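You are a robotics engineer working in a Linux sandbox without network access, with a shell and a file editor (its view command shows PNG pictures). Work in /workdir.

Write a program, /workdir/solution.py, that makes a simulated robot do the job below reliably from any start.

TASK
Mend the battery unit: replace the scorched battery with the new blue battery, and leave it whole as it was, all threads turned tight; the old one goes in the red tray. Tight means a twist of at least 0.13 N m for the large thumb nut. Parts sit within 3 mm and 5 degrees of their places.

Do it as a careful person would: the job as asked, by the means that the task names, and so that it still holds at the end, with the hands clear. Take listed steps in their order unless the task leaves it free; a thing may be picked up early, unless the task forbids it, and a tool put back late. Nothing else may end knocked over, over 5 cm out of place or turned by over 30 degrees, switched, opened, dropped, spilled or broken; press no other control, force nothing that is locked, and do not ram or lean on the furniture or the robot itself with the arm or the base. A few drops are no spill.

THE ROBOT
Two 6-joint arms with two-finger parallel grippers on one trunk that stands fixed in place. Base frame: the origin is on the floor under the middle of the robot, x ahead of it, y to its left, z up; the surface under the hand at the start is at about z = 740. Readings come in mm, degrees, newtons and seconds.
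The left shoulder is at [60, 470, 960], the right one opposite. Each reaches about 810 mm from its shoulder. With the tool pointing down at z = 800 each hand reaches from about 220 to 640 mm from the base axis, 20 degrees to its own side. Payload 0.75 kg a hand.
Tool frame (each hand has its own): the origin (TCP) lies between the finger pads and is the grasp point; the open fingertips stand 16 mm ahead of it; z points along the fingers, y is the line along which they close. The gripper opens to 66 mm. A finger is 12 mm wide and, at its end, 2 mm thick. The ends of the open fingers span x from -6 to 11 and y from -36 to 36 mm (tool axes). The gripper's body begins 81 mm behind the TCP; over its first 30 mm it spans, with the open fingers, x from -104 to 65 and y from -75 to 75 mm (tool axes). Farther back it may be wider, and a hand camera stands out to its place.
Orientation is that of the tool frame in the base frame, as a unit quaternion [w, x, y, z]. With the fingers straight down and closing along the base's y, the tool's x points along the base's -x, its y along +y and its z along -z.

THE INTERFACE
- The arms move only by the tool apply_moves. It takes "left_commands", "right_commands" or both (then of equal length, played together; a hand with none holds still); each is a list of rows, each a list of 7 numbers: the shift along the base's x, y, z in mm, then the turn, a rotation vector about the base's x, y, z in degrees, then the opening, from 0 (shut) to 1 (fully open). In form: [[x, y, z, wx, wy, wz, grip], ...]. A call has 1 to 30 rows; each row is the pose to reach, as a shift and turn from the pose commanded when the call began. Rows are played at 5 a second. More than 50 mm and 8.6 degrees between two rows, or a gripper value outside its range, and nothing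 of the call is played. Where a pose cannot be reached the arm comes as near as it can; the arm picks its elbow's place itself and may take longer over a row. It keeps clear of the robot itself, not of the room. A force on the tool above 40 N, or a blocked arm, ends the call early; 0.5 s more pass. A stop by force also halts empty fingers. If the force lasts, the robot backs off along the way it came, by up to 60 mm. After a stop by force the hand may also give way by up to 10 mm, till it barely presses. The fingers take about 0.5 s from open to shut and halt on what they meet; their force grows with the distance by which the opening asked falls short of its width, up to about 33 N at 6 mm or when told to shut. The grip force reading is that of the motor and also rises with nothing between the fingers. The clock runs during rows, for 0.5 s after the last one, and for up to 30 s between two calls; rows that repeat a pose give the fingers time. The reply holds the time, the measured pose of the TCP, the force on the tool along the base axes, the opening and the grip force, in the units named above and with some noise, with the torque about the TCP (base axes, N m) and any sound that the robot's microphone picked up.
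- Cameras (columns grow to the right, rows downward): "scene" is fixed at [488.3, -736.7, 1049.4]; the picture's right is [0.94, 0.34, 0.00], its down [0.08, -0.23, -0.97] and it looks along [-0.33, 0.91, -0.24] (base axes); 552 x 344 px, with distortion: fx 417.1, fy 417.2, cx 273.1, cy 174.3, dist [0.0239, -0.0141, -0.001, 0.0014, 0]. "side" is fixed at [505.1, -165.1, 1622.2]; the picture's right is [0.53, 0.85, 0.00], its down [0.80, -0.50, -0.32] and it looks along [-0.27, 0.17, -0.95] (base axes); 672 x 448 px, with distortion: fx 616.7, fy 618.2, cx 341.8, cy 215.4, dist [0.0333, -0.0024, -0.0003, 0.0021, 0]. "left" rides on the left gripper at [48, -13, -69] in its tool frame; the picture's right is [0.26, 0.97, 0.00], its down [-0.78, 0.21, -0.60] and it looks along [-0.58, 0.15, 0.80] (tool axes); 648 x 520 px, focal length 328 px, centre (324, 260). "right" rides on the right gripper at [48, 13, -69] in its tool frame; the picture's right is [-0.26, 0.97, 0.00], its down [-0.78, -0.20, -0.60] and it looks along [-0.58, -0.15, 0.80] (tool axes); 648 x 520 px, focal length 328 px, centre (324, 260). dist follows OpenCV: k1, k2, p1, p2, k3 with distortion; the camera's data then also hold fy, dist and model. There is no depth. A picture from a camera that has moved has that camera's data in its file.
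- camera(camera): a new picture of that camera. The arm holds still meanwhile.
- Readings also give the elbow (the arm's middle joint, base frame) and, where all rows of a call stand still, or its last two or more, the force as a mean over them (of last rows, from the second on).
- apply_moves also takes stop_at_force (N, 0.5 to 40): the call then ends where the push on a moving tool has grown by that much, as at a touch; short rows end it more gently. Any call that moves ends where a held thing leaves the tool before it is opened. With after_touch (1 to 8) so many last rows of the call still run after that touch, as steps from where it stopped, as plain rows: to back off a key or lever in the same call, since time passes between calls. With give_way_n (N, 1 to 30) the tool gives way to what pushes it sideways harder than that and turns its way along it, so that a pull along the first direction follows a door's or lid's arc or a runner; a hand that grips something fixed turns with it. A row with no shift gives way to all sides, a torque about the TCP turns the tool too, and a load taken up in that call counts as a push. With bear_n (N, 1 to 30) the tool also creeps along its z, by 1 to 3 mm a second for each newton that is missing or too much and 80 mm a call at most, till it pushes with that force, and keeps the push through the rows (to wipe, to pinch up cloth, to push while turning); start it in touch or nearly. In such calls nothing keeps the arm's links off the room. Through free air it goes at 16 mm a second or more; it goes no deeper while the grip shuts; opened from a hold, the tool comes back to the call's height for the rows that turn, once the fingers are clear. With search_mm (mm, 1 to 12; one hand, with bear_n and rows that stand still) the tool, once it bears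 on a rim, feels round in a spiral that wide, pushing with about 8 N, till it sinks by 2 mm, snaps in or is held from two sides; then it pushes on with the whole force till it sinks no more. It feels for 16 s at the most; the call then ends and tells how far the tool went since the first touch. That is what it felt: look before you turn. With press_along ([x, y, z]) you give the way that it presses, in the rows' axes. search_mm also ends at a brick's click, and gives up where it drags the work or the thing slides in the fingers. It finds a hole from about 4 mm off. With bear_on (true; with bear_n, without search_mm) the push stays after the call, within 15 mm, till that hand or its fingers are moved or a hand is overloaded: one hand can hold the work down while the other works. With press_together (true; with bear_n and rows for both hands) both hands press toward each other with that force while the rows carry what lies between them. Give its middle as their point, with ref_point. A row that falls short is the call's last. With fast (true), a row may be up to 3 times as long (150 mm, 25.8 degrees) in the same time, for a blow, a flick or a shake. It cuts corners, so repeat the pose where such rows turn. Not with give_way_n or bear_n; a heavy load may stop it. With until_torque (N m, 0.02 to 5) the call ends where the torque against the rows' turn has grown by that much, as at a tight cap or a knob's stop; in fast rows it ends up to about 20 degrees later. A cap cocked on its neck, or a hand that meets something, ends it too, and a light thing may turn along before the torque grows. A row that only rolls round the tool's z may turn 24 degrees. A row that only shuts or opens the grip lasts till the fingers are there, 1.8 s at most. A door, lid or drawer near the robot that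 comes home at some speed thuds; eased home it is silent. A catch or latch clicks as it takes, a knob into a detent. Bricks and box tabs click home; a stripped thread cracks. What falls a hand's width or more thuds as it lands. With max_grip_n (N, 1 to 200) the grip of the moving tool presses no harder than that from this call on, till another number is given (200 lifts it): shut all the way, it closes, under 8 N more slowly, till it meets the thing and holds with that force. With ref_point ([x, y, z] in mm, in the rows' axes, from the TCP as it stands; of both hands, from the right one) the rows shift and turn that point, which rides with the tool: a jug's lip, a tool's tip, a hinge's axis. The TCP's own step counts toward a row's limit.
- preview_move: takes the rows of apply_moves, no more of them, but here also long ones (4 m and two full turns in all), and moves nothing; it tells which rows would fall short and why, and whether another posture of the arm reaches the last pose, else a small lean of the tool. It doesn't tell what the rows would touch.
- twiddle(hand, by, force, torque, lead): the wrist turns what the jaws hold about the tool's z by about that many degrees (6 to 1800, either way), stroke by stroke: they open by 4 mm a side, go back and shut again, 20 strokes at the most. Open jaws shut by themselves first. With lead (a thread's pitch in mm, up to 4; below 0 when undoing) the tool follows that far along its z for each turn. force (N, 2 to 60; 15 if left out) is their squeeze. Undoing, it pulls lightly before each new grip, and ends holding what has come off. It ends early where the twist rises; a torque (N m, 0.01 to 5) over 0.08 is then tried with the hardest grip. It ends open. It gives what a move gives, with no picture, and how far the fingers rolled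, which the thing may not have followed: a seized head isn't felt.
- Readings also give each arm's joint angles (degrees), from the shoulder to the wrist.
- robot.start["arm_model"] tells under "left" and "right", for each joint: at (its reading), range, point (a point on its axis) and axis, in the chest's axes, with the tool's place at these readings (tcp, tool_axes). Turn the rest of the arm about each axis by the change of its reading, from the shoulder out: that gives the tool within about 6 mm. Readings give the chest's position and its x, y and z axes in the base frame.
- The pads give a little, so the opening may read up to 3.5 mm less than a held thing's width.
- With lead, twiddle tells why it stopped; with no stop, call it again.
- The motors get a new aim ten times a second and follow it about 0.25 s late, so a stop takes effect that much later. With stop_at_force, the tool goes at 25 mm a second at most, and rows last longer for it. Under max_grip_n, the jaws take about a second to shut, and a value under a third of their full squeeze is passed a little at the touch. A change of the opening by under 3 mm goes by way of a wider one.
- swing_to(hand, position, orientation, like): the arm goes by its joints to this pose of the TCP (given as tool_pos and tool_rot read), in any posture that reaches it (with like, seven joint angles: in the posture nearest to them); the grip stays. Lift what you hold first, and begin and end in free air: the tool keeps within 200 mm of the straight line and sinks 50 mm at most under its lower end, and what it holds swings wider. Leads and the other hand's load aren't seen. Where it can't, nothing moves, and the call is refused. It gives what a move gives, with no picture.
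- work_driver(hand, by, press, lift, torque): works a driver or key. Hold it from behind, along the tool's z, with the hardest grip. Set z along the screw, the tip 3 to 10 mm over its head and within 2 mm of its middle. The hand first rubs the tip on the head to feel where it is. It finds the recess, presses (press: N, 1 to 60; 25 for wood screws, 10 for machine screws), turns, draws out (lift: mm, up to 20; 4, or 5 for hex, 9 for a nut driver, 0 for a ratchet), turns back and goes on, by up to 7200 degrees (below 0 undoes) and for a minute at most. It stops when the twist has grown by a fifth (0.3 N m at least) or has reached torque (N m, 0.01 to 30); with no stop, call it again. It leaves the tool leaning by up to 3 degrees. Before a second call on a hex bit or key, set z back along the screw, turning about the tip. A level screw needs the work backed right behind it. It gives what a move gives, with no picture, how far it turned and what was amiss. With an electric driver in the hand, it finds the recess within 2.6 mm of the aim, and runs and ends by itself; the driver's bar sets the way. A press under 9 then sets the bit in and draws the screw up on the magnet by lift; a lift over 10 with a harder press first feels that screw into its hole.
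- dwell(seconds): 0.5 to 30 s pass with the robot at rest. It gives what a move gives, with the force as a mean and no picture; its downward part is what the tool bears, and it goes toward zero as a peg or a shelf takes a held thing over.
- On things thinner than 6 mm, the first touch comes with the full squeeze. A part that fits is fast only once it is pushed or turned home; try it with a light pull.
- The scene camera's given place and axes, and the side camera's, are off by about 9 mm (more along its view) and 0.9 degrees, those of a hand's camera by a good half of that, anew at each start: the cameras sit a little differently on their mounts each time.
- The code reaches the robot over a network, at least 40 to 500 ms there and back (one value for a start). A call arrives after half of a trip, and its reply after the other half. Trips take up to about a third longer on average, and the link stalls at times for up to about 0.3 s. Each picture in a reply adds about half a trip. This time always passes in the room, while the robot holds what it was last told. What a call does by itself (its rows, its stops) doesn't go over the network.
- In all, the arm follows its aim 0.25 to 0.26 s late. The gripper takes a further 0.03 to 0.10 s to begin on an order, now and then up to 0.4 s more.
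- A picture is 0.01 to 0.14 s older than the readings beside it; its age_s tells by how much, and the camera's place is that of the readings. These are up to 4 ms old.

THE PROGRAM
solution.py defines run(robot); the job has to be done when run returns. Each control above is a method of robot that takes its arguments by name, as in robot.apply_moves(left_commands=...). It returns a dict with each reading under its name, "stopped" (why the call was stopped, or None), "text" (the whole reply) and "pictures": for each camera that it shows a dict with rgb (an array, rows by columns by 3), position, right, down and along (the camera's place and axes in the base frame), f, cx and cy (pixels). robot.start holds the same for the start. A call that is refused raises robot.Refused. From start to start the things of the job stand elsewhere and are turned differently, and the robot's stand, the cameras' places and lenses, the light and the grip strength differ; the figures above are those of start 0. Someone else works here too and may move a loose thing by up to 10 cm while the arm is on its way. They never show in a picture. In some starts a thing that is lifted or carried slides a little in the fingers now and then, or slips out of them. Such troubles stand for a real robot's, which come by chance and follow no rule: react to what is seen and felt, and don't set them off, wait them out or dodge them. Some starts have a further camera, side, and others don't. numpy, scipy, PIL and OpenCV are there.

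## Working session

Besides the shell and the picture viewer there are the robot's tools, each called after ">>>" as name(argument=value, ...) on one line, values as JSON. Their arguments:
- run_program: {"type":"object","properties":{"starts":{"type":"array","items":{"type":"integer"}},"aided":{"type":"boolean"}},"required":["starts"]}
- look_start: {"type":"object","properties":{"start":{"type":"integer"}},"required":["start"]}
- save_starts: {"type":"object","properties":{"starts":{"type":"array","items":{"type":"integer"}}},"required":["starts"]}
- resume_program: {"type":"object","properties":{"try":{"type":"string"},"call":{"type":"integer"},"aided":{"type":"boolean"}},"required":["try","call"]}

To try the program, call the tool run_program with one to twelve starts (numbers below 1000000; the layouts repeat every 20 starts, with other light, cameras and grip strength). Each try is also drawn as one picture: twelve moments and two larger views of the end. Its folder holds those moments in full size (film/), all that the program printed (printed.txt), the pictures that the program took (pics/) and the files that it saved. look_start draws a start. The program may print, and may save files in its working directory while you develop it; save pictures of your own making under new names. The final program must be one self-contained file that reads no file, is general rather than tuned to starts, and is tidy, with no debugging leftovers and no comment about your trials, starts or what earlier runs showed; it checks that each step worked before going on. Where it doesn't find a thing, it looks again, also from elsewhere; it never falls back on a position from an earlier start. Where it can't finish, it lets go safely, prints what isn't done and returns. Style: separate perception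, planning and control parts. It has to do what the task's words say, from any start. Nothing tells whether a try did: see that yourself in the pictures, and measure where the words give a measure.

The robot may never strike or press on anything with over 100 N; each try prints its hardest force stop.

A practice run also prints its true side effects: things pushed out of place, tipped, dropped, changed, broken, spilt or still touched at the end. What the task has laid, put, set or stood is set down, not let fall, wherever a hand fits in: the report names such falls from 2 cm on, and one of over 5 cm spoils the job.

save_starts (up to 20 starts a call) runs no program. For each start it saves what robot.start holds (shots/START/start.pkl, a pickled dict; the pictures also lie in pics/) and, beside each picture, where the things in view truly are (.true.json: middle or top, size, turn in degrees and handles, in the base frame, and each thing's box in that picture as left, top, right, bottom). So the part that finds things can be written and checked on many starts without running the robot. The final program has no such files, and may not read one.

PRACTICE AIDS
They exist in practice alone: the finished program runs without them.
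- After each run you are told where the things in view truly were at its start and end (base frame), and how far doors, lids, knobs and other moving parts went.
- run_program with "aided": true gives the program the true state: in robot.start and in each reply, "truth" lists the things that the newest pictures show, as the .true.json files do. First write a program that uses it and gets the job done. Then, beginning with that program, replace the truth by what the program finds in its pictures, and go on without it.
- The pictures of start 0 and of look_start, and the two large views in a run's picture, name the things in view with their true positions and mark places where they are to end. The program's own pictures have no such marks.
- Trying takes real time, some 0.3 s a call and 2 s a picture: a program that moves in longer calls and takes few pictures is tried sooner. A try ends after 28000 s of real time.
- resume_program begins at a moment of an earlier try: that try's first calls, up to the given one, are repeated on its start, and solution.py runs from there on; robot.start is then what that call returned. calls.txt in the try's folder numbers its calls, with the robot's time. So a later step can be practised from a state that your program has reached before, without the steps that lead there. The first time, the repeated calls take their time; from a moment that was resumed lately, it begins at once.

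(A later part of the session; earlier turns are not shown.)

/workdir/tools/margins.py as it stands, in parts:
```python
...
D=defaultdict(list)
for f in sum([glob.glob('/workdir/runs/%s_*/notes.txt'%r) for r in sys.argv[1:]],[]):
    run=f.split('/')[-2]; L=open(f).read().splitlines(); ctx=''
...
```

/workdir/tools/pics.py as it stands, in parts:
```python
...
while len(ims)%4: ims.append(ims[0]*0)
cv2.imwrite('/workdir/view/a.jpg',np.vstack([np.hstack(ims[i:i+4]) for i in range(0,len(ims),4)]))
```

>>> run_program(starts=[130,131,132,133,134,135,136,137,138,139], aided=false)

```text
start 130: the program ran to its end; ended at 663 s after 336 calls; force stops 0; side effects: none; picture: runs/088_start130/film.png
truly, at the start (base frame, mm): blue battery middle [415.0, 44.0, 763.0], turned -90.0 degrees; blue battery middle [472.0, 211.0, 749.0], turned -17.0 degrees; yellow clamp bar middle [415.0, 10.0, 778.0], turned -90.0 degrees; large thumb nut middle [415.0, 10.0, 789.0], turned -90.0 degrees; scorched battery middle [415.0, -24.0, 763.0], turned -90.0 degrees; red tray top [383.0, -196.0, 744.0], turned -88.0 degrees; battery unit case middle [415.0, 10.0, 765.0], turned -90.0 degrees; red tray middle [383.0, -196.0, 753.0], turned -88.0 degrees; insulating tape middle [545.0, 90.0, 749.0], turned -90.0 degrees; small screw middle [599.0, 179.0, 756.0], turned 70.0 degrees; steel parts dish middle [620.0, 200.0, 761.0], turned -90.0 degrees; small screw middle [631.0, 190.0, 756.0], turned 23.0 degrees; tester's TEST key middle [575.0, 357.0, 764.0], slid to -0.0 (shut 0.0, open 2.0); cell tester's contact clip middle [565.0, 383.0, 770.0], turned to -0.0 degrees (shut 0.0, open 100.0); cell tester middle [595.0, 380.0, 754.0], turned -96.0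 degrees; red plug middle [451.0, -360.0, 746.0], turned -90.0 degrees
truly, at the end (base frame, mm): blue battery middle [415.0, 46.0, 763.0], turned -90.0 degrees; blue battery middle [413.0, -23.0, 763.0], turned 90.0 degrees; yellow clamp bar middle [415.0, 11.0, 778.0], turned -90.0 degrees; large thumb nut middle [414.0, 12.0, 789.0], turned -82.0 degrees; scorched battery middle [385.0, -194.0, 753.0], turned -103.0 degrees; red tray top [383.0, -196.0, 744.0], turned -88.0 degrees; red lead middle [365.0, -410.0, 743.0]; red plug middle [451.0, -360.0, 746.0], turned -90.0 degrees; red tray middle [383.0, -196.0, 753.0], turned -88.0 degrees; red plug middle [451.0, -460.0, 746.0], turned -90.0 degrees; white plug middle [450.0, -512.0, 746.0], turned -90.0 degrees; cell tester's contact clip middle [565.0, 383.0, 770.0], turned to -0.0 degrees (shut 0.0, open 100.0); tester's TEST key middle [575.0, 357.0, 764.0], slid to -0.0 (shut 0.0, open 2.0); yellow plug middle [452.0, -564.0, 746.0], turned -90.0 degrees; cell tester middle [595.0, 380.0, 754.0], turned -96.0 degrees; small circuit board middle [550.0, 520.0, 744.0], turned -83.0 degrees
truly, parts that move: tester's TEST key slides from 0 (shut) to 2 (open) mm: -0 at the start, -0 to -0 on the way, -0 at the end; cell tester's contact clip turns from 0 (shut) to 100 (open) degrees: -0 at the start, -0 to -0 on the way, -0 at the end
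The thumb nut is tight at about 0.35 N m.
The battery unit is mended.

start 131: the program ran to its end; ended at 666 s after 359 calls; force stops 0; side effects: none; picture: runs/088_start131/film.png
truly, at the start (base frame, mm): blue battery middle [465.0, -6.0, 763.0], turned -90.0 degrees; blue battery middle [515.0, 169.0, 749.0], turned 36.0 degrees; yellow clamp bar middle [465.0, -40.0, 778.0], turned -90.0 degrees; large thumb nut middle [465.0, -40.0, 789.0], turned -90.0 degrees; scorched battery middle [465.0, -74.0, 763.0], turned -90.0 degrees; red tray top [423.0, -196.0, 744.0], turned -84.0 degrees; red tray middle [423.0, -196.0, 753.0], turned -84.0 degrees; battery unit case middle [465.0, -40.0, 765.0], turned -90.0 degrees; insulating tape middle [595.0, 40.0, 749.0], turned -90.0 degrees; red plug middle [501.0, -410.0, 746.0], turned -90.0 degrees
truly, at the end (base frame, mm): blue battery middle [462.0, -9.0, 763.0], turned -90.0 degrees; blue battery middle [463.0, -77.0, 763.0], turned -90.0 degrees; yellow clamp bar middle [462.0, -44.0, 778.0], turned -90.0 degrees; large thumb nut middle [462.0, -43.0, 789.0], turned 141.0 degrees; scorched battery middle [425.0, -196.0, 753.0], turned -99.0 degrees; red tray top [423.0, -196.0, 744.0], turned -84.0 degrees; red lead middle [415.0, -460.0, 743.0]; red tray middle [423.0, -196.0, 753.0], turned -84.0 degrees; red plug middle [501.0, -410.0, 746.0], turned -90.0 degrees; cell tester's contact clip middle [615.0, 333.0, 770.0], turned to -0.0 degrees (shut 0.0, open 100.0); tester's TEST key middle [625.0, 307.0, 764.0], slid to -0.0 (shut 0.0, open 2.0); battery unit case middle [462.0, -43.0, 765.0], turned -90.0 degrees; small circuit board middle [600.0, 470.0, 744.0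], turned -83.0 degrees; cell tester middle [645.0, 330.0, 754.0], turned -96.0 degrees; rechargeable cell middle [638.0, 425.0, 742.0], turned -66.0 degrees
truly, parts that move: cell tester's contact clip turns from 0 (shut) to 100 (open) degrees: -0 at the start, -0 to -0 on the way, -0 at the end; tester's TEST key slides from 0 (shut) to 2 (open) mm: -0 at the start, -0 to -0 on the way, -0 at the end
The thumb nut is tight at about 0.29 N m.
The battery unit is mended.

start 132: the program ran to its end; ended at 774 s after 414 calls; force stops 0; side effects: none; picture: runs/088_start132/film.png
truly, at the start (base frame, mm): blue battery middle [315.0, 44.0, 763.0], turned -90.0 degrees; blue battery middle [323.0, 245.0, 749.0], turned -114.0 degrees; yellow clamp bar middle [315.0, 10.0, 778.0], turned -90.0 degrees; large thumb nut middle [315.0, 10.0, 789.0], turned -90.0 degrees; scorched battery middle [315.0, -24.0, 763.0], turned -90.0 degrees; red tray top [314.0, -181.0, 744.0], turned -82.0 degrees; red tray middle [314.0, -181.0, 753.0], turned -82.0 degrees; insulating tape middle [445.0, 90.0, 749.0], turned -90.0 degrees; small screw middle [499.0, 179.0, 756.0], turned 70.0 degrees; small screw middle [511.0, 222.0, 756.0], turned -24.0 degrees; steel parts dish middle [520.0, 200.0, 761.0], turned -90.0 degrees; small screw middle [531.0, 190.0, 756.0], turned 23.0 degrees; battery unit case middle [315.0, 10.0, 765.0], turned -90.0 degrees; tester's TEST key middle [474.0, 357.0, 764.0], slid to -0.0 (shut 0.0, open 2.0); parts bin middle [540.0, -50.0, 802.0], turned -90.0 degrees; cell tester's contact clip middle [465.0, 383.0, 770.0], turned to -0.0 degrees (shut 0.0, open 100.0)
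truly, at the end (base frame, mm): blue battery middle [311.0, 51.0, 763.0], turned -95.0 degrees; blue battery middle [305.0, -17.0, 763.0], turned 85.0 degrees; yellow clamp bar middle [308.0, 16.0, 778.0], turned -95.0 degrees; large thumb nut middle [308.0, 17.0, 789.0], turned 142.0 degrees; scorched battery middle [317.0, -180.0, 753.0], turned -98.0 degrees; red tray top [314.0, -181.0, 744.0], turned -82.0 degrees; red plug middle [351.0, -360.0, 746.0], turned -90.0 degrees; red lead middle [265.0, -410.0, 743.0]; red plug middle [351.0, -460.0, 746.0], turned -90.0 degrees; cell tester's contact clip middle [465.0, 383.0, 770.0], turned to -0.0 degrees (shut 0.0, open 100.0); tester's TEST key middle [474.0, 357.0, 764.0], slid to -0.0 (shut 0.0, open 2.0); red tray middle [314.0, -181.0, 753.0], turned -82.0 degrees; white plug middle [351.0, -512.0, 746.0], turned -90.0 degrees; cell tester middle [495.0, 380.0, 754.0], turned -96.0 degrees; small screw middle [511.0, 222.0, 756.0], turned -24.0 degrees; yellow plug middle [353.0, -564.0, 746.0], turned -90.0 degrees
truly, parts that move: tester's TEST key slides from 0 (shut) to 2 (open) mm: -0 at the start, -0 to -0 on the way, -0 at the end; cell tester's contact clip turns from 0 (shut) to 100 (open) degrees: -0 at the start, -0 to -0 on the way, -0 at the end
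Trying to put in the new battery: the new battery has slipped out of the fingers.
Trying to put on the clamp bar: the clamp bar has slipped out of the fingers.
The thumb nut is tight at about 0.24 N m.
The battery unit is mended.

start 133: the program ran to its end; ended at 658 s after 344 calls; force stops 0; side effects: none; picture: runs/088_start133/film.png
truly, at the start (base frame, mm): blue battery middle [365.0, 44.0, 763.0], turned -90.0 degrees; blue battery middle [261.0, 137.0, 749.0], turned -113.0 degrees; yellow clamp bar middle [365.0, 10.0, 778.0], turned -90.0 degrees; large thumb nut middle [365.0, 10.0, 789.0], turned -90.0 degrees; scorched battery middle [365.0, -24.0, 763.0], turned -90.0 degrees; red tray top [317.0, -153.0, 744.0], turned -103.0 degrees; red tray middle [317.0, -153.0, 753.0], turned -103.0 degrees; battery unit case middle [365.0, 10.0, 765.0], turned -90.0 degrees; insulating tape middle [495.0, 90.0, 749.0], turned -90.0 degrees; steel parts dish middle [570.0, 200.0, 761.0], turned -90.0 degrees; tester's TEST key middle [524.0, 357.0, 764.0], slid to -0.0 (shut 0.0, open 2.0); cell tester's contact clip middle [515.0, 383.0, 770.0], turned to -0.0 degrees (shut 0.0, open 100.0); cell tester middle [545.0, 380.0, 754.0], turned -96.0 degrees; parts bin middle [590.0, -50.0, 802.0], turned -90.0 degrees; red plug middle [401.0, -360.0, 746.0], turned -90.0 degrees
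truly, at the end (base frame, mm): blue battery middle [362.0, 48.0, 763.0], turned -92.0 degrees; blue battery middle [360.0, -19.0, 763.0], turned 88.0 degrees; yellow clamp bar middle [361.0, 14.0, 778.0], turned -92.0 degrees; large thumb nut middle [361.0, 14.0, 789.0], turned 78.0 degrees; scorched battery middle [319.0, -151.0, 753.0], turned -103.0 degrees; red tray top [317.0, -153.0, 744.0], turned -103.0 degrees; red lead middle [315.0, -410.0, 743.0]; red plug middle [401.0, -360.0, 746.0], turned -90.0 degrees; red plug middle [401.0, -460.0, 746.0], turned -90.0 degrees; red tray middle [317.0, -153.0, 753.0], turned -103.0 degrees; cell tester's contact clip middle [515.0, 383.0, 770.0], turned to -0.0 degrees (shut 0.0, open 100.0); tester's TEST key middle [524.0, 357.0, 764.0], slid to -0.0 (shut 0.0, open 2.0); white plug middle [401.0, -512.0, 746.0], turned -90.0 degrees; cell tester middle [545.0, 380.0, 754.0], turned -96.0 degrees; yellow plug middle [403.0, -564.0, 746.0], turned -90.0 degrees; small circuit board middle [500.0, 520.0, 744.0], turned -83.0 degrees
truly, parts that move: tester's TEST key slides from 0 (shut) to 2 (open) mm: -0 at the start, -0 to -0 on the way, -0 at the end; cell tester's contact clip turns from 0 (shut) to 100 (open) degrees: -0 at the start, -0 to -0 on the way, -0 at the end; cell charger's contact clip turns from 0 (shut) to 100 (open) degrees: -0 at the start, -0 to -0 on the way, -0 at the end
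The thumb nut is tight at about 0.27 N m.
The battery unit is mended.

start 134: the program ran to its end; ended at 681 s after 376 calls; force stops 0; side effects: none; picture: runs/088_start134/film.png
truly, at the start (base frame, mm): blue battery middle [365.0, -56.0, 763.0], turned -90.0 degrees; blue battery middle [336.0, 44.0, 749.0], turned 6.0 degrees; yellow clamp bar middle [365.0, -90.0, 778.0], turned -90.0 degrees; large thumb nut middle [365.0, -90.0, 789.0], turned -90.0 degrees; scorched battery middle [365.0, -124.0, 763.0], turned -90.0 degrees; red tray top [393.0, -262.0, 744.0], turned -92.0 degrees; red tray middle [393.0, -262.0, 753.0], turned -92.0 degrees; red plug middle [401.0, -460.0, 746.0], turned -90.0 degrees; pencil middle [585.0, -295.0, 744.0], turned 8.0 degrees; parts bin middle [590.0, -150.0, 802.0], turned -90.0 degrees; red lead middle [315.0, -510.0, 743.0]; battery unit case middle [365.0, -90.0, 765.0], turned -90.0 degrees; red plug middle [401.0, -560.0, 746.0], turned -90.0 degrees; insulating tape middle [495.0, -10.0, 749.0], turned -90.0 degrees; white plug middle [401.0, -612.0, 746.0], turned -90.0 degrees; used adapter board middle [645.0, -135.0, 748.0], turned -104.0 degrees
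truly, at the end (base frame, mm): blue battery middle [365.0, -56.0, 763.0], turned -90.0 degrees; blue battery middle [364.0, -124.0, 763.0], turned -90.0 degrees; yellow clamp bar middle [365.0, -89.0, 778.0], turned -91.0 degrees; large thumb nut middle [365.0, -90.0, 789.0], turned -83.0 degrees; scorched battery middle [394.0, -262.0, 753.0], turned -107.0 degrees; red tray top [394.0, -262.0, 744.0], turned -92.0 degrees; red tray middle [394.0, -262.0, 753.0], turned -92.0 degrees; red plug middle [401.0, -460.0, 746.0], turned -90.0 degrees; red lead middle [315.0, -510.0, 743.0]; cell tester's contact clip middle [515.0, 283.0, 770.0], turned to -0.0 degrees (shut 0.0, open 100.0); tester's TEST key middle [524.0, 257.0, 764.0], slid to -0.0 (shut 0.0, open 2.0); small circuit board middle [500.0, 420.0, 744.0], turned -83.0 degrees; battery unit case middle [365.0, -90.0, 765.0], turned -90.0 degrees; cell tester middle [545.0, 280.0, 754.0], turned -96.0 degrees; rechargeable cell middle [538.0, 375.0, 742.0], turned -66.0 degrees; red plug middle [401.0, -560.0, 746.0], turned -90.0 degrees
truly, parts that move: cell tester's contact clip turns from 0 (shut) to 100 (open) degrees: -0 at the start, -0 to -0 on the way, -0 at the end; tester's TEST key slides from 0 (shut) to 2 (open) mm: -0 at the start, -0 to -0 on the way, -0 at the end; cell charger's contact clip turns from 0 (shut) to 100 (open) degrees: -0 at the start, -0 to -0 on the way, -0 at the end
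Trying to put in the new battery: the new battery isn't where it was.
The thumb nut is tight at about 0.30 N m.
The battery unit is mended.

start 135: the program ran to its end; ended at 776 s after 386 calls; force stops 0; side effects: none; picture: runs/088_start135/film.png
truly, at the start (base frame, mm): blue battery middle [315.0, 44.0, 763.0], turned -90.0 degrees; blue battery middle [344.0, 179.0, 749.0], turned -68.0 degrees; yellow clamp bar middle [315.0, 10.0, 778.0], turned -90.0 degrees; large thumb nut middle [315.0, 10.0, 789.0], turned -90.0 degrees; scorched battery middle [315.0, -24.0, 763.0], turned -90.0 degrees; red tray top [303.0, -174.0, 744.0], turned -97.0 degrees; battery unit case middle [315.0, 10.0, 765.0], turned -90.0 degrees; red tray middle [303.0, -174.0, 753.0], turned -97.0 degrees; insulating tape middle [445.0, 90.0, 749.0], turned -90.0 degrees; small screw middle [499.0, 179.0, 756.0], turned 70.0 degrees; parts bin middle [540.0, -50.0, 802.0], turned -90.0 degrees; steel parts dish middle [520.0, 200.0, 761.0], turned -90.0 degrees; small screw middle [531.0, 190.0, 756.0], turned 23.0 degrees; pencil middle [535.0, -195.0, 744.0], turned 8.0 degrees; red plug middle [351.0, -360.0, 746.0], turned -90.0 degrees
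truly, at the end (base frame, mm): blue battery middle [313.0, 47.0, 763.0], turned -90.0 degrees; blue battery middle [312.0, -20.0, 763.0], turned -91.0 degrees; yellow clamp bar middle [313.0, 13.0, 778.0], turned -90.0 degrees; large thumb nut middle [313.0, 14.0, 789.0], turned 56.0 degrees; scorched battery middle [307.0, -172.0, 753.0], turned -98.0 degrees; red tray top [303.0, -174.0, 744.0], turned -97.0 degrees; red plug middle [351.0, -360.0, 746.0], turned -90.0 degrees; red lead middle [265.0, -410.0, 743.0]; cell tester's contact clip middle [465.0, 383.0, 770.0], turned to -0.0 degrees (shut 0.0, open 100.0); red plug middle [351.0, -460.0, 746.0], turned -90.0 degrees; red tray middle [303.0, -174.0, 753.0], turned -97.0 degrees; tester's TEST key middle [475.0, 357.0, 764.0], slid to -0.0 (shut 0.0, open 2.0); white plug middle [350.0, -512.0, 746.0], turned -90.0 degrees; cell tester middle [495.0, 380.0, 754.0], turned -96.0 degrees; small screw middle [499.0, 179.0, 756.0], turned 70.0 degrees; yellow plug middle [352.0, -564.0, 746.0], turned -90.0 degrees
truly, parts that move: cell charger's contact clip turns from 0 (shut) to 100 (open) degrees: -0 at the start, -0 to -0 on the way, -0 at the end; cell tester's contact clip turns from 0 (shut) to 100 (open) degrees: -0 at the start, -0 to -0 on the way, -0 at the end; tester's TEST key slides from 0 (shut) to 2 (open) mm: -0 at the start, -0 to -0 on the way, -0 at the end
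Trying to lay the scorched battery in the tray: the scorched battery has slipped out of the fingers.
The thumb nut is tight at about 0.30 N m.
The battery unit is mended.

start 136: the program ran to its end; ended at 628 s after 319 calls; force stops 0; side effects: none; picture: runs/088_start136/film.png
truly, at the start (base frame, mm): blue battery middle [315.0, 44.0, 763.0], turned -90.0 degrees; blue battery middle [253.0, 198.0, 749.0], turned -156.0 degrees; yellow clamp bar middle [315.0, 10.0, 778.0], turned -90.0 degrees; large thumb nut middle [315.0, 10.0, 789.0], turned -90.0 degrees; scorched battery middle [315.0, -24.0, 763.0], turned -90.0 degrees; red tray top [287.0, -163.0, 744.0], turned -74.0 degrees; small screw middle [499.0, 179.0, 756.0], turned 70.0 degrees; insulating tape middle [445.0, 90.0, 749.0], turned -90.0 degrees; small screw middle [511.0, 221.0, 756.0], turned -24.0 degrees; steel parts dish middle [520.0, 200.0, 761.0], turned -90.0 degrees; small screw middle [531.0, 190.0, 756.0], turned 23.0 degrees; red tray middle [287.0, -163.0, 753.0], turned -74.0 degrees; battery unit case middle [315.0, 10.0, 765.0], turned -90.0 degrees; tester's TEST key middle [475.0, 357.0, 764.0], slid to -0.0 (shut 0.0, open 2.0); cell tester's contact clip middle [465.0, 383.0, 770.0], turned to -0.0 degrees (shut 0.0, open 100.0); cell tester middle [495.0, 380.0, 754.0], turned -96.0 degrees
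truly, at the end (base frame, mm): blue battery middle [314.0, 44.0, 763.0], turned -90.0 degrees; blue battery middle [313.0, -24.0, 763.0], turned 90.0 degrees; yellow clamp bar middle [314.0, 9.0, 778.0], turned -90.0 degrees; large thumb nut middle [314.0, 10.0, 789.0], turned 115.0 degrees; scorched battery middle [288.0, -159.0, 753.0], turned -89.0 degrees; red tray top [287.0, -163.0, 744.0], turned -74.0 degrees; red plug middle [351.0, -360.0, 746.0], turned -90.0 degrees; red lead middle [265.0, -410.0, 743.0]; cell tester's contact clip middle [465.0, 383.0, 770.0], turned to -0.0 degrees (shut 0.0, open 100.0); red plug middle [351.0, -460.0, 746.0], turned -90.0 degrees; tester's TEST key middle [475.0, 357.0, 764.0], slid to -0.0 (shut 0.0, open 2.0); red tray middle [287.0, -163.0, 753.0], turned -74.0 degrees; cell tester middle [495.0, 380.0, 754.0], turned -96.0 degrees; white plug middle [350.0, -512.0, 746.0], turned -90.0 degrees; rechargeable cell middle [488.0, 475.0, 742.0], turned -66.0 degrees; yellow plug middle [352.0, -564.0, 746.0], turned -90.0 degrees
truly, parts that move: tester's TEST key slides from 0 (shut) to 2 (open) mm: -0 at the start, -0 to -0 on the way, -0 at the end; cell tester's contact clip turns from 0 (shut) to 100 (open) degrees: -0 at the start, -0 to -0 on the way, -0 at the end
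The thumb nut is tight at about 0.32 N m.
The battery unit is mended.

start 137: the program ran to its end; ended at 576 s after 319 calls; force stops 0; side effects: none; picture: runs/088_start137/film.png
truly, at the start (base frame, mm): blue battery middle [365.0, 94.0, 763.0], turned -90.0 degrees; blue battery middle [405.0, 315.0, 749.0], turned 60.0 degrees; yellow clamp bar middle [365.0, 60.0, 778.0], turned -90.0 degrees; large thumb nut middle [365.0, 60.0, 789.0], turned -90.0 degrees; scorched battery middle [365.0, 26.0, 763.0], turned -90.0 degrees; red tray top [354.0, -121.0, 744.0], turned -92.0 degrees; red tray middle [354.0, -121.0, 753.0], turned -92.0 degrees; battery unit case middle [365.0, 60.0, 765.0], turned -90.0 degrees; red plug middle [401.0, -310.0, 746.0], turned -90.0 degrees; insulating tape middle [495.0, 140.0, 749.0], turned -90.0 degrees; small screw middle [549.0, 229.0, 756.0], turned 70.0 degrees; parts bin middle [590.0, 0.0, 802.0], turned -90.0 degrees; small screw middle [561.0, 272.0, 756.0], turned -24.0 degrees; tester's TEST key middle [524.0, 407.0, 764.0], slid to -0.0 (shut 0.0, open 2.0); red lead middle [315.0, -360.0, 743.0]; steel parts dish middle [570.0, 250.0, 761.0], turned -90.0 degrees
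truly, at the end (base frame, mm): blue battery middle [364.0, 95.0, 763.0], turned -91.0 degrees; blue battery middle [362.0, 27.0, 763.0], turned -91.0 degrees; yellow clamp bar middle [364.0, 61.0, 778.0], turned -91.0 degrees; large thumb nut middle [363.0, 61.0, 789.0], turned 51.0 degrees; scorched battery middle [356.0, -118.0, 753.0], turned -92.0 degrees; red tray top [354.0, -121.0, 744.0], turned -92.0 degrees; red lead middle [315.0, -360.0, 743.0]; red plug middle [401.0, -310.0, 746.0], turned -90.0 degrees; red plug middle [401.0, -410.0, 746.0], turned -90.0 degrees; white plug middle [401.0, -462.0, 746.0], turned -90.0 degrees; yellow plug middle [403.0, -514.0, 746.0], turned -90.0 degrees; red tray middle [354.0, -121.0, 753.0], turned -92.0 degrees; cell tester's contact clip middle [515.0, 433.0, 770.0], turned to -0.0 degrees (shut 0.0, open 100.0); tester's TEST key middle [524.0, 407.0, 764.0], slid to -0.0 (shut 0.0, open 2.0); small screw middle [561.0, 272.0, 756.0], turned -24.0 degrees; cell tester middle [545.0, 430.0, 754.0], turned -96.0 degrees
truly, parts that move: tester's TEST key slides from 0 (shut) to 2 (open) mm: -0 at the start, -0 to -0 on the way, -0 at the end; cell tester's contact clip turns from 0 (shut) to 100 (open) degrees: -0 at the start, -0 to -0 on the way, -0 at the end
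The thumb nut is tight at about 0.32 N m.
The battery unit is mended.

start 138: the program ran to its end; ended at 612 s after 358 calls; force stops 0; side effects: none; picture: runs/088_start138/film.png
truly, at the start (base frame, mm): blue battery middle [415.0, 44.0, 763.0], turned -90.0 degrees; blue battery middle [426.0, 186.0, 749.0], turned -126.0 degrees; yellow clamp bar middle [415.0, 10.0, 778.0], turned -90.0 degrees; large thumb nut middle [415.0, 10.0, 789.0], turned -90.0 degrees; scorched battery middle [415.0, -24.0, 763.0], turned -90.0 degrees; red tray top [382.0, -140.0, 744.0], turned -89.0 degrees; red tray middle [382.0, -140.0, 753.0], turned -89.0 degrees; battery unit case middle [415.0, 10.0, 765.0], turned -90.0 degrees; insulating tape middle [545.0, 90.0, 749.0], turned -90.0 degrees; red plug middle [451.0, -360.0, 746.0], turned -90.0 degrees; tester's TEST key middle [574.0, 357.0, 764.0], slid to -0.0 (shut 0.0, open 2.0); cell tester's contact clip middle [565.0, 383.0, 770.0], turned to -0.0 degrees (shut 0.0, open 100.0); steel parts dish middle [620.0, 200.0, 761.0], turned -90.0 degrees; red lead middle [365.0, -410.0, 743.0]; cell tester middle [595.0, 380.0, 754.0], turned -96.0 degrees; parts bin middle [640.0, -50.0, 802.0], turned -90.0 degrees
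truly, at the end (base frame, mm): blue battery middle [411.0, 49.0, 763.0], turned -91.0 degrees; blue battery middle [410.0, -18.0, 763.0], turned -91.0 degrees; yellow clamp bar middle [410.0, 16.0, 778.0], turned -91.0 degrees; large thumb nut middle [410.0, 15.0, 789.0], turned -35.0 degrees; scorched battery middle [384.0, -140.0, 753.0], turned -90.0 degrees; red tray top [382.0, -140.0, 744.0], turned -89.0 degrees; red lead middle [365.0, -410.0, 743.0]; red plug middle [451.0, -360.0, 746.0], turned -90.0 degrees; red plug middle [451.0, -460.0, 746.0], turned -90.0 degrees; red tray middle [382.0, -140.0, 753.0], turned -89.0 degrees; white plug middle [451.0, -512.0, 746.0], turned -90.0 degrees; cell tester's contact clip middle [565.0, 383.0, 770.0], turned to -0.0 degrees (shut 0.0, open 100.0); tester's TEST key middle [574.0, 357.0, 764.0], slid to -0.0 (shut 0.0, open 2.0); yellow plug middle [453.0, -564.0, 746.0], turned -90.0 degrees; cell tester middle [595.0, 380.0, 754.0], turned -96.0 degrees; small circuit board middle [550.0, 520.0, 744.0], turned -83.0 degrees
truly, parts that move: tester's TEST key slides from 0 (shut) to 2 (open) mm: -0 at the start, -0 to -0 on the way, -0 at the end; cell tester's contact clip turns from 0 (shut) to 100 (open) degrees: -0 at the start, -0 to -0 on the way, -0 at the end
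The thumb nut is tight at about 0.30 N m.
The battery unit is mended.

start 139: the program ran to its end; ended at 677 s after 361 calls; force stops 0; side effects: none; picture: runs/088_start139/film.png
truly, at the start (base frame, mm): blue battery middle [415.0, 94.0, 763.0], turned -90.0 degrees; blue battery middle [301.0, 214.0, 749.0], turned -163.0 degrees; yellow clamp bar middle [415.0, 60.0, 778.0], turned -90.0 degrees; large thumb nut middle [415.0, 60.0, 789.0], turned -90.0 degrees; scorched battery middle [415.0, 26.0, 763.0], turned -90.0 degrees; red tray top [392.0, -107.0, 744.0], turned -84.0 degrees; red tray middle [392.0, -107.0, 753.0], turned -84.0 degrees; battery unit case middle [415.0, 60.0, 765.0], turned -90.0 degrees; insulating tape middle [545.0, 140.0, 749.0], turned -90.0 degrees; red plug middle [451.0, -310.0, 746.0], turned -90.0 degrees; parts bin middle [640.0, 0.0, 802.0], turned -90.0 degrees; steel parts dish middle [620.0, 250.0, 761.0], turned -90.0 degrees; tester's TEST key middle [574.0, 407.0, 764.0], slid to -0.0 (shut 0.0, open 2.0); pencil middle [635.0, -145.0, 744.0], turned 8.0 degrees; cell tester's contact clip middle [565.0, 433.0, 770.0], turned to -0.0 degrees (shut 0.0, open 100.0); red lead middle [365.0, -360.0, 743.0]
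truly, at the end (base frame, mm): blue battery middle [414.0, 96.0, 763.0], turned -91.0 degrees; blue battery middle [412.0, 28.0, 763.0], turned 89.0 degrees; yellow clamp bar middle [414.0, 61.0, 778.0], turned -91.0 degrees; large thumb nut middle [413.0, 62.0, 789.0], turned 60.0 degrees; scorched battery middle [391.0, -107.0, 753.0], turned -99.0 degrees; red tray top [392.0, -107.0, 744.0], turned -84.0 degrees; red lead middle [365.0, -360.0, 743.0]; red plug middle [451.0, -310.0, 746.0], turned -90.0 degrees; red plug middle [451.0, -410.0, 746.0], turned -90.0 degrees; white plug middle [451.0, -462.0, 746.0], turned -90.0 degrees; yellow plug middle [453.0, -514.0, 746.0], turned -90.0 degrees; red tray middle [392.0, -107.0, 753.0], turned -84.0 degrees; cell tester's contact clip middle [565.0, 433.0, 770.0], turned to -0.0 degrees (shut 0.0, open 100.0); tester's TEST key middle [574.0, 407.0, 764.0], slid to -0.0 (shut 0.0, open 2.0); battery unit case middle [413.0, 62.0, 765.0], turned -91.0 degrees; cell tester middle [595.0, 430.0, 754.0], turned -96.0 degrees
truly, parts that move: tester's TEST key slides from 0 (shut) to 2 (open) mm: -0 at the start, -0 to -0 on the way, -0 at the end; cell tester's contact clip turns from 0 (shut) to 100 (open) degrees: -0 at the start, -0 to -0 on the way, -0 at the end
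The thumb nut is tight at about 0.29 N m.
The battery unit is mended.
```

```bash
cd /workdir && cat > tools/ends.py <<'EOF'
"""ends.py run-prefix: the last picture that the program took in each try"""
import cv2,numpy as np,sys,glob
ims=[]
for run in sorted(glob.glob('/workdir/runs/%s_*'%sys.argv[1])):
    F=sorted(glob.glob(run+'/film/*.png')); im=cv2.imread(run+'/film.png')[400:600,960:1280]
    im=cv2.resize(im,(384,240)); cv2.putText(im,run[-3:],(320,232),0,0.8,(0,200,0),2); ims.append(im)
while len(ims)%4: ims.append(ims[0]*0)
cv2.imwrite('/workdir/view/a.jpg',np.vstack([np.hstack(ims[i:i+4]) for i in range(0,len(ims),4)]))
EOF
python3 tools/ends.py 088; cmp solution.py /tmp/final_088.py && echo unchanged
```

```text
unchanged
```

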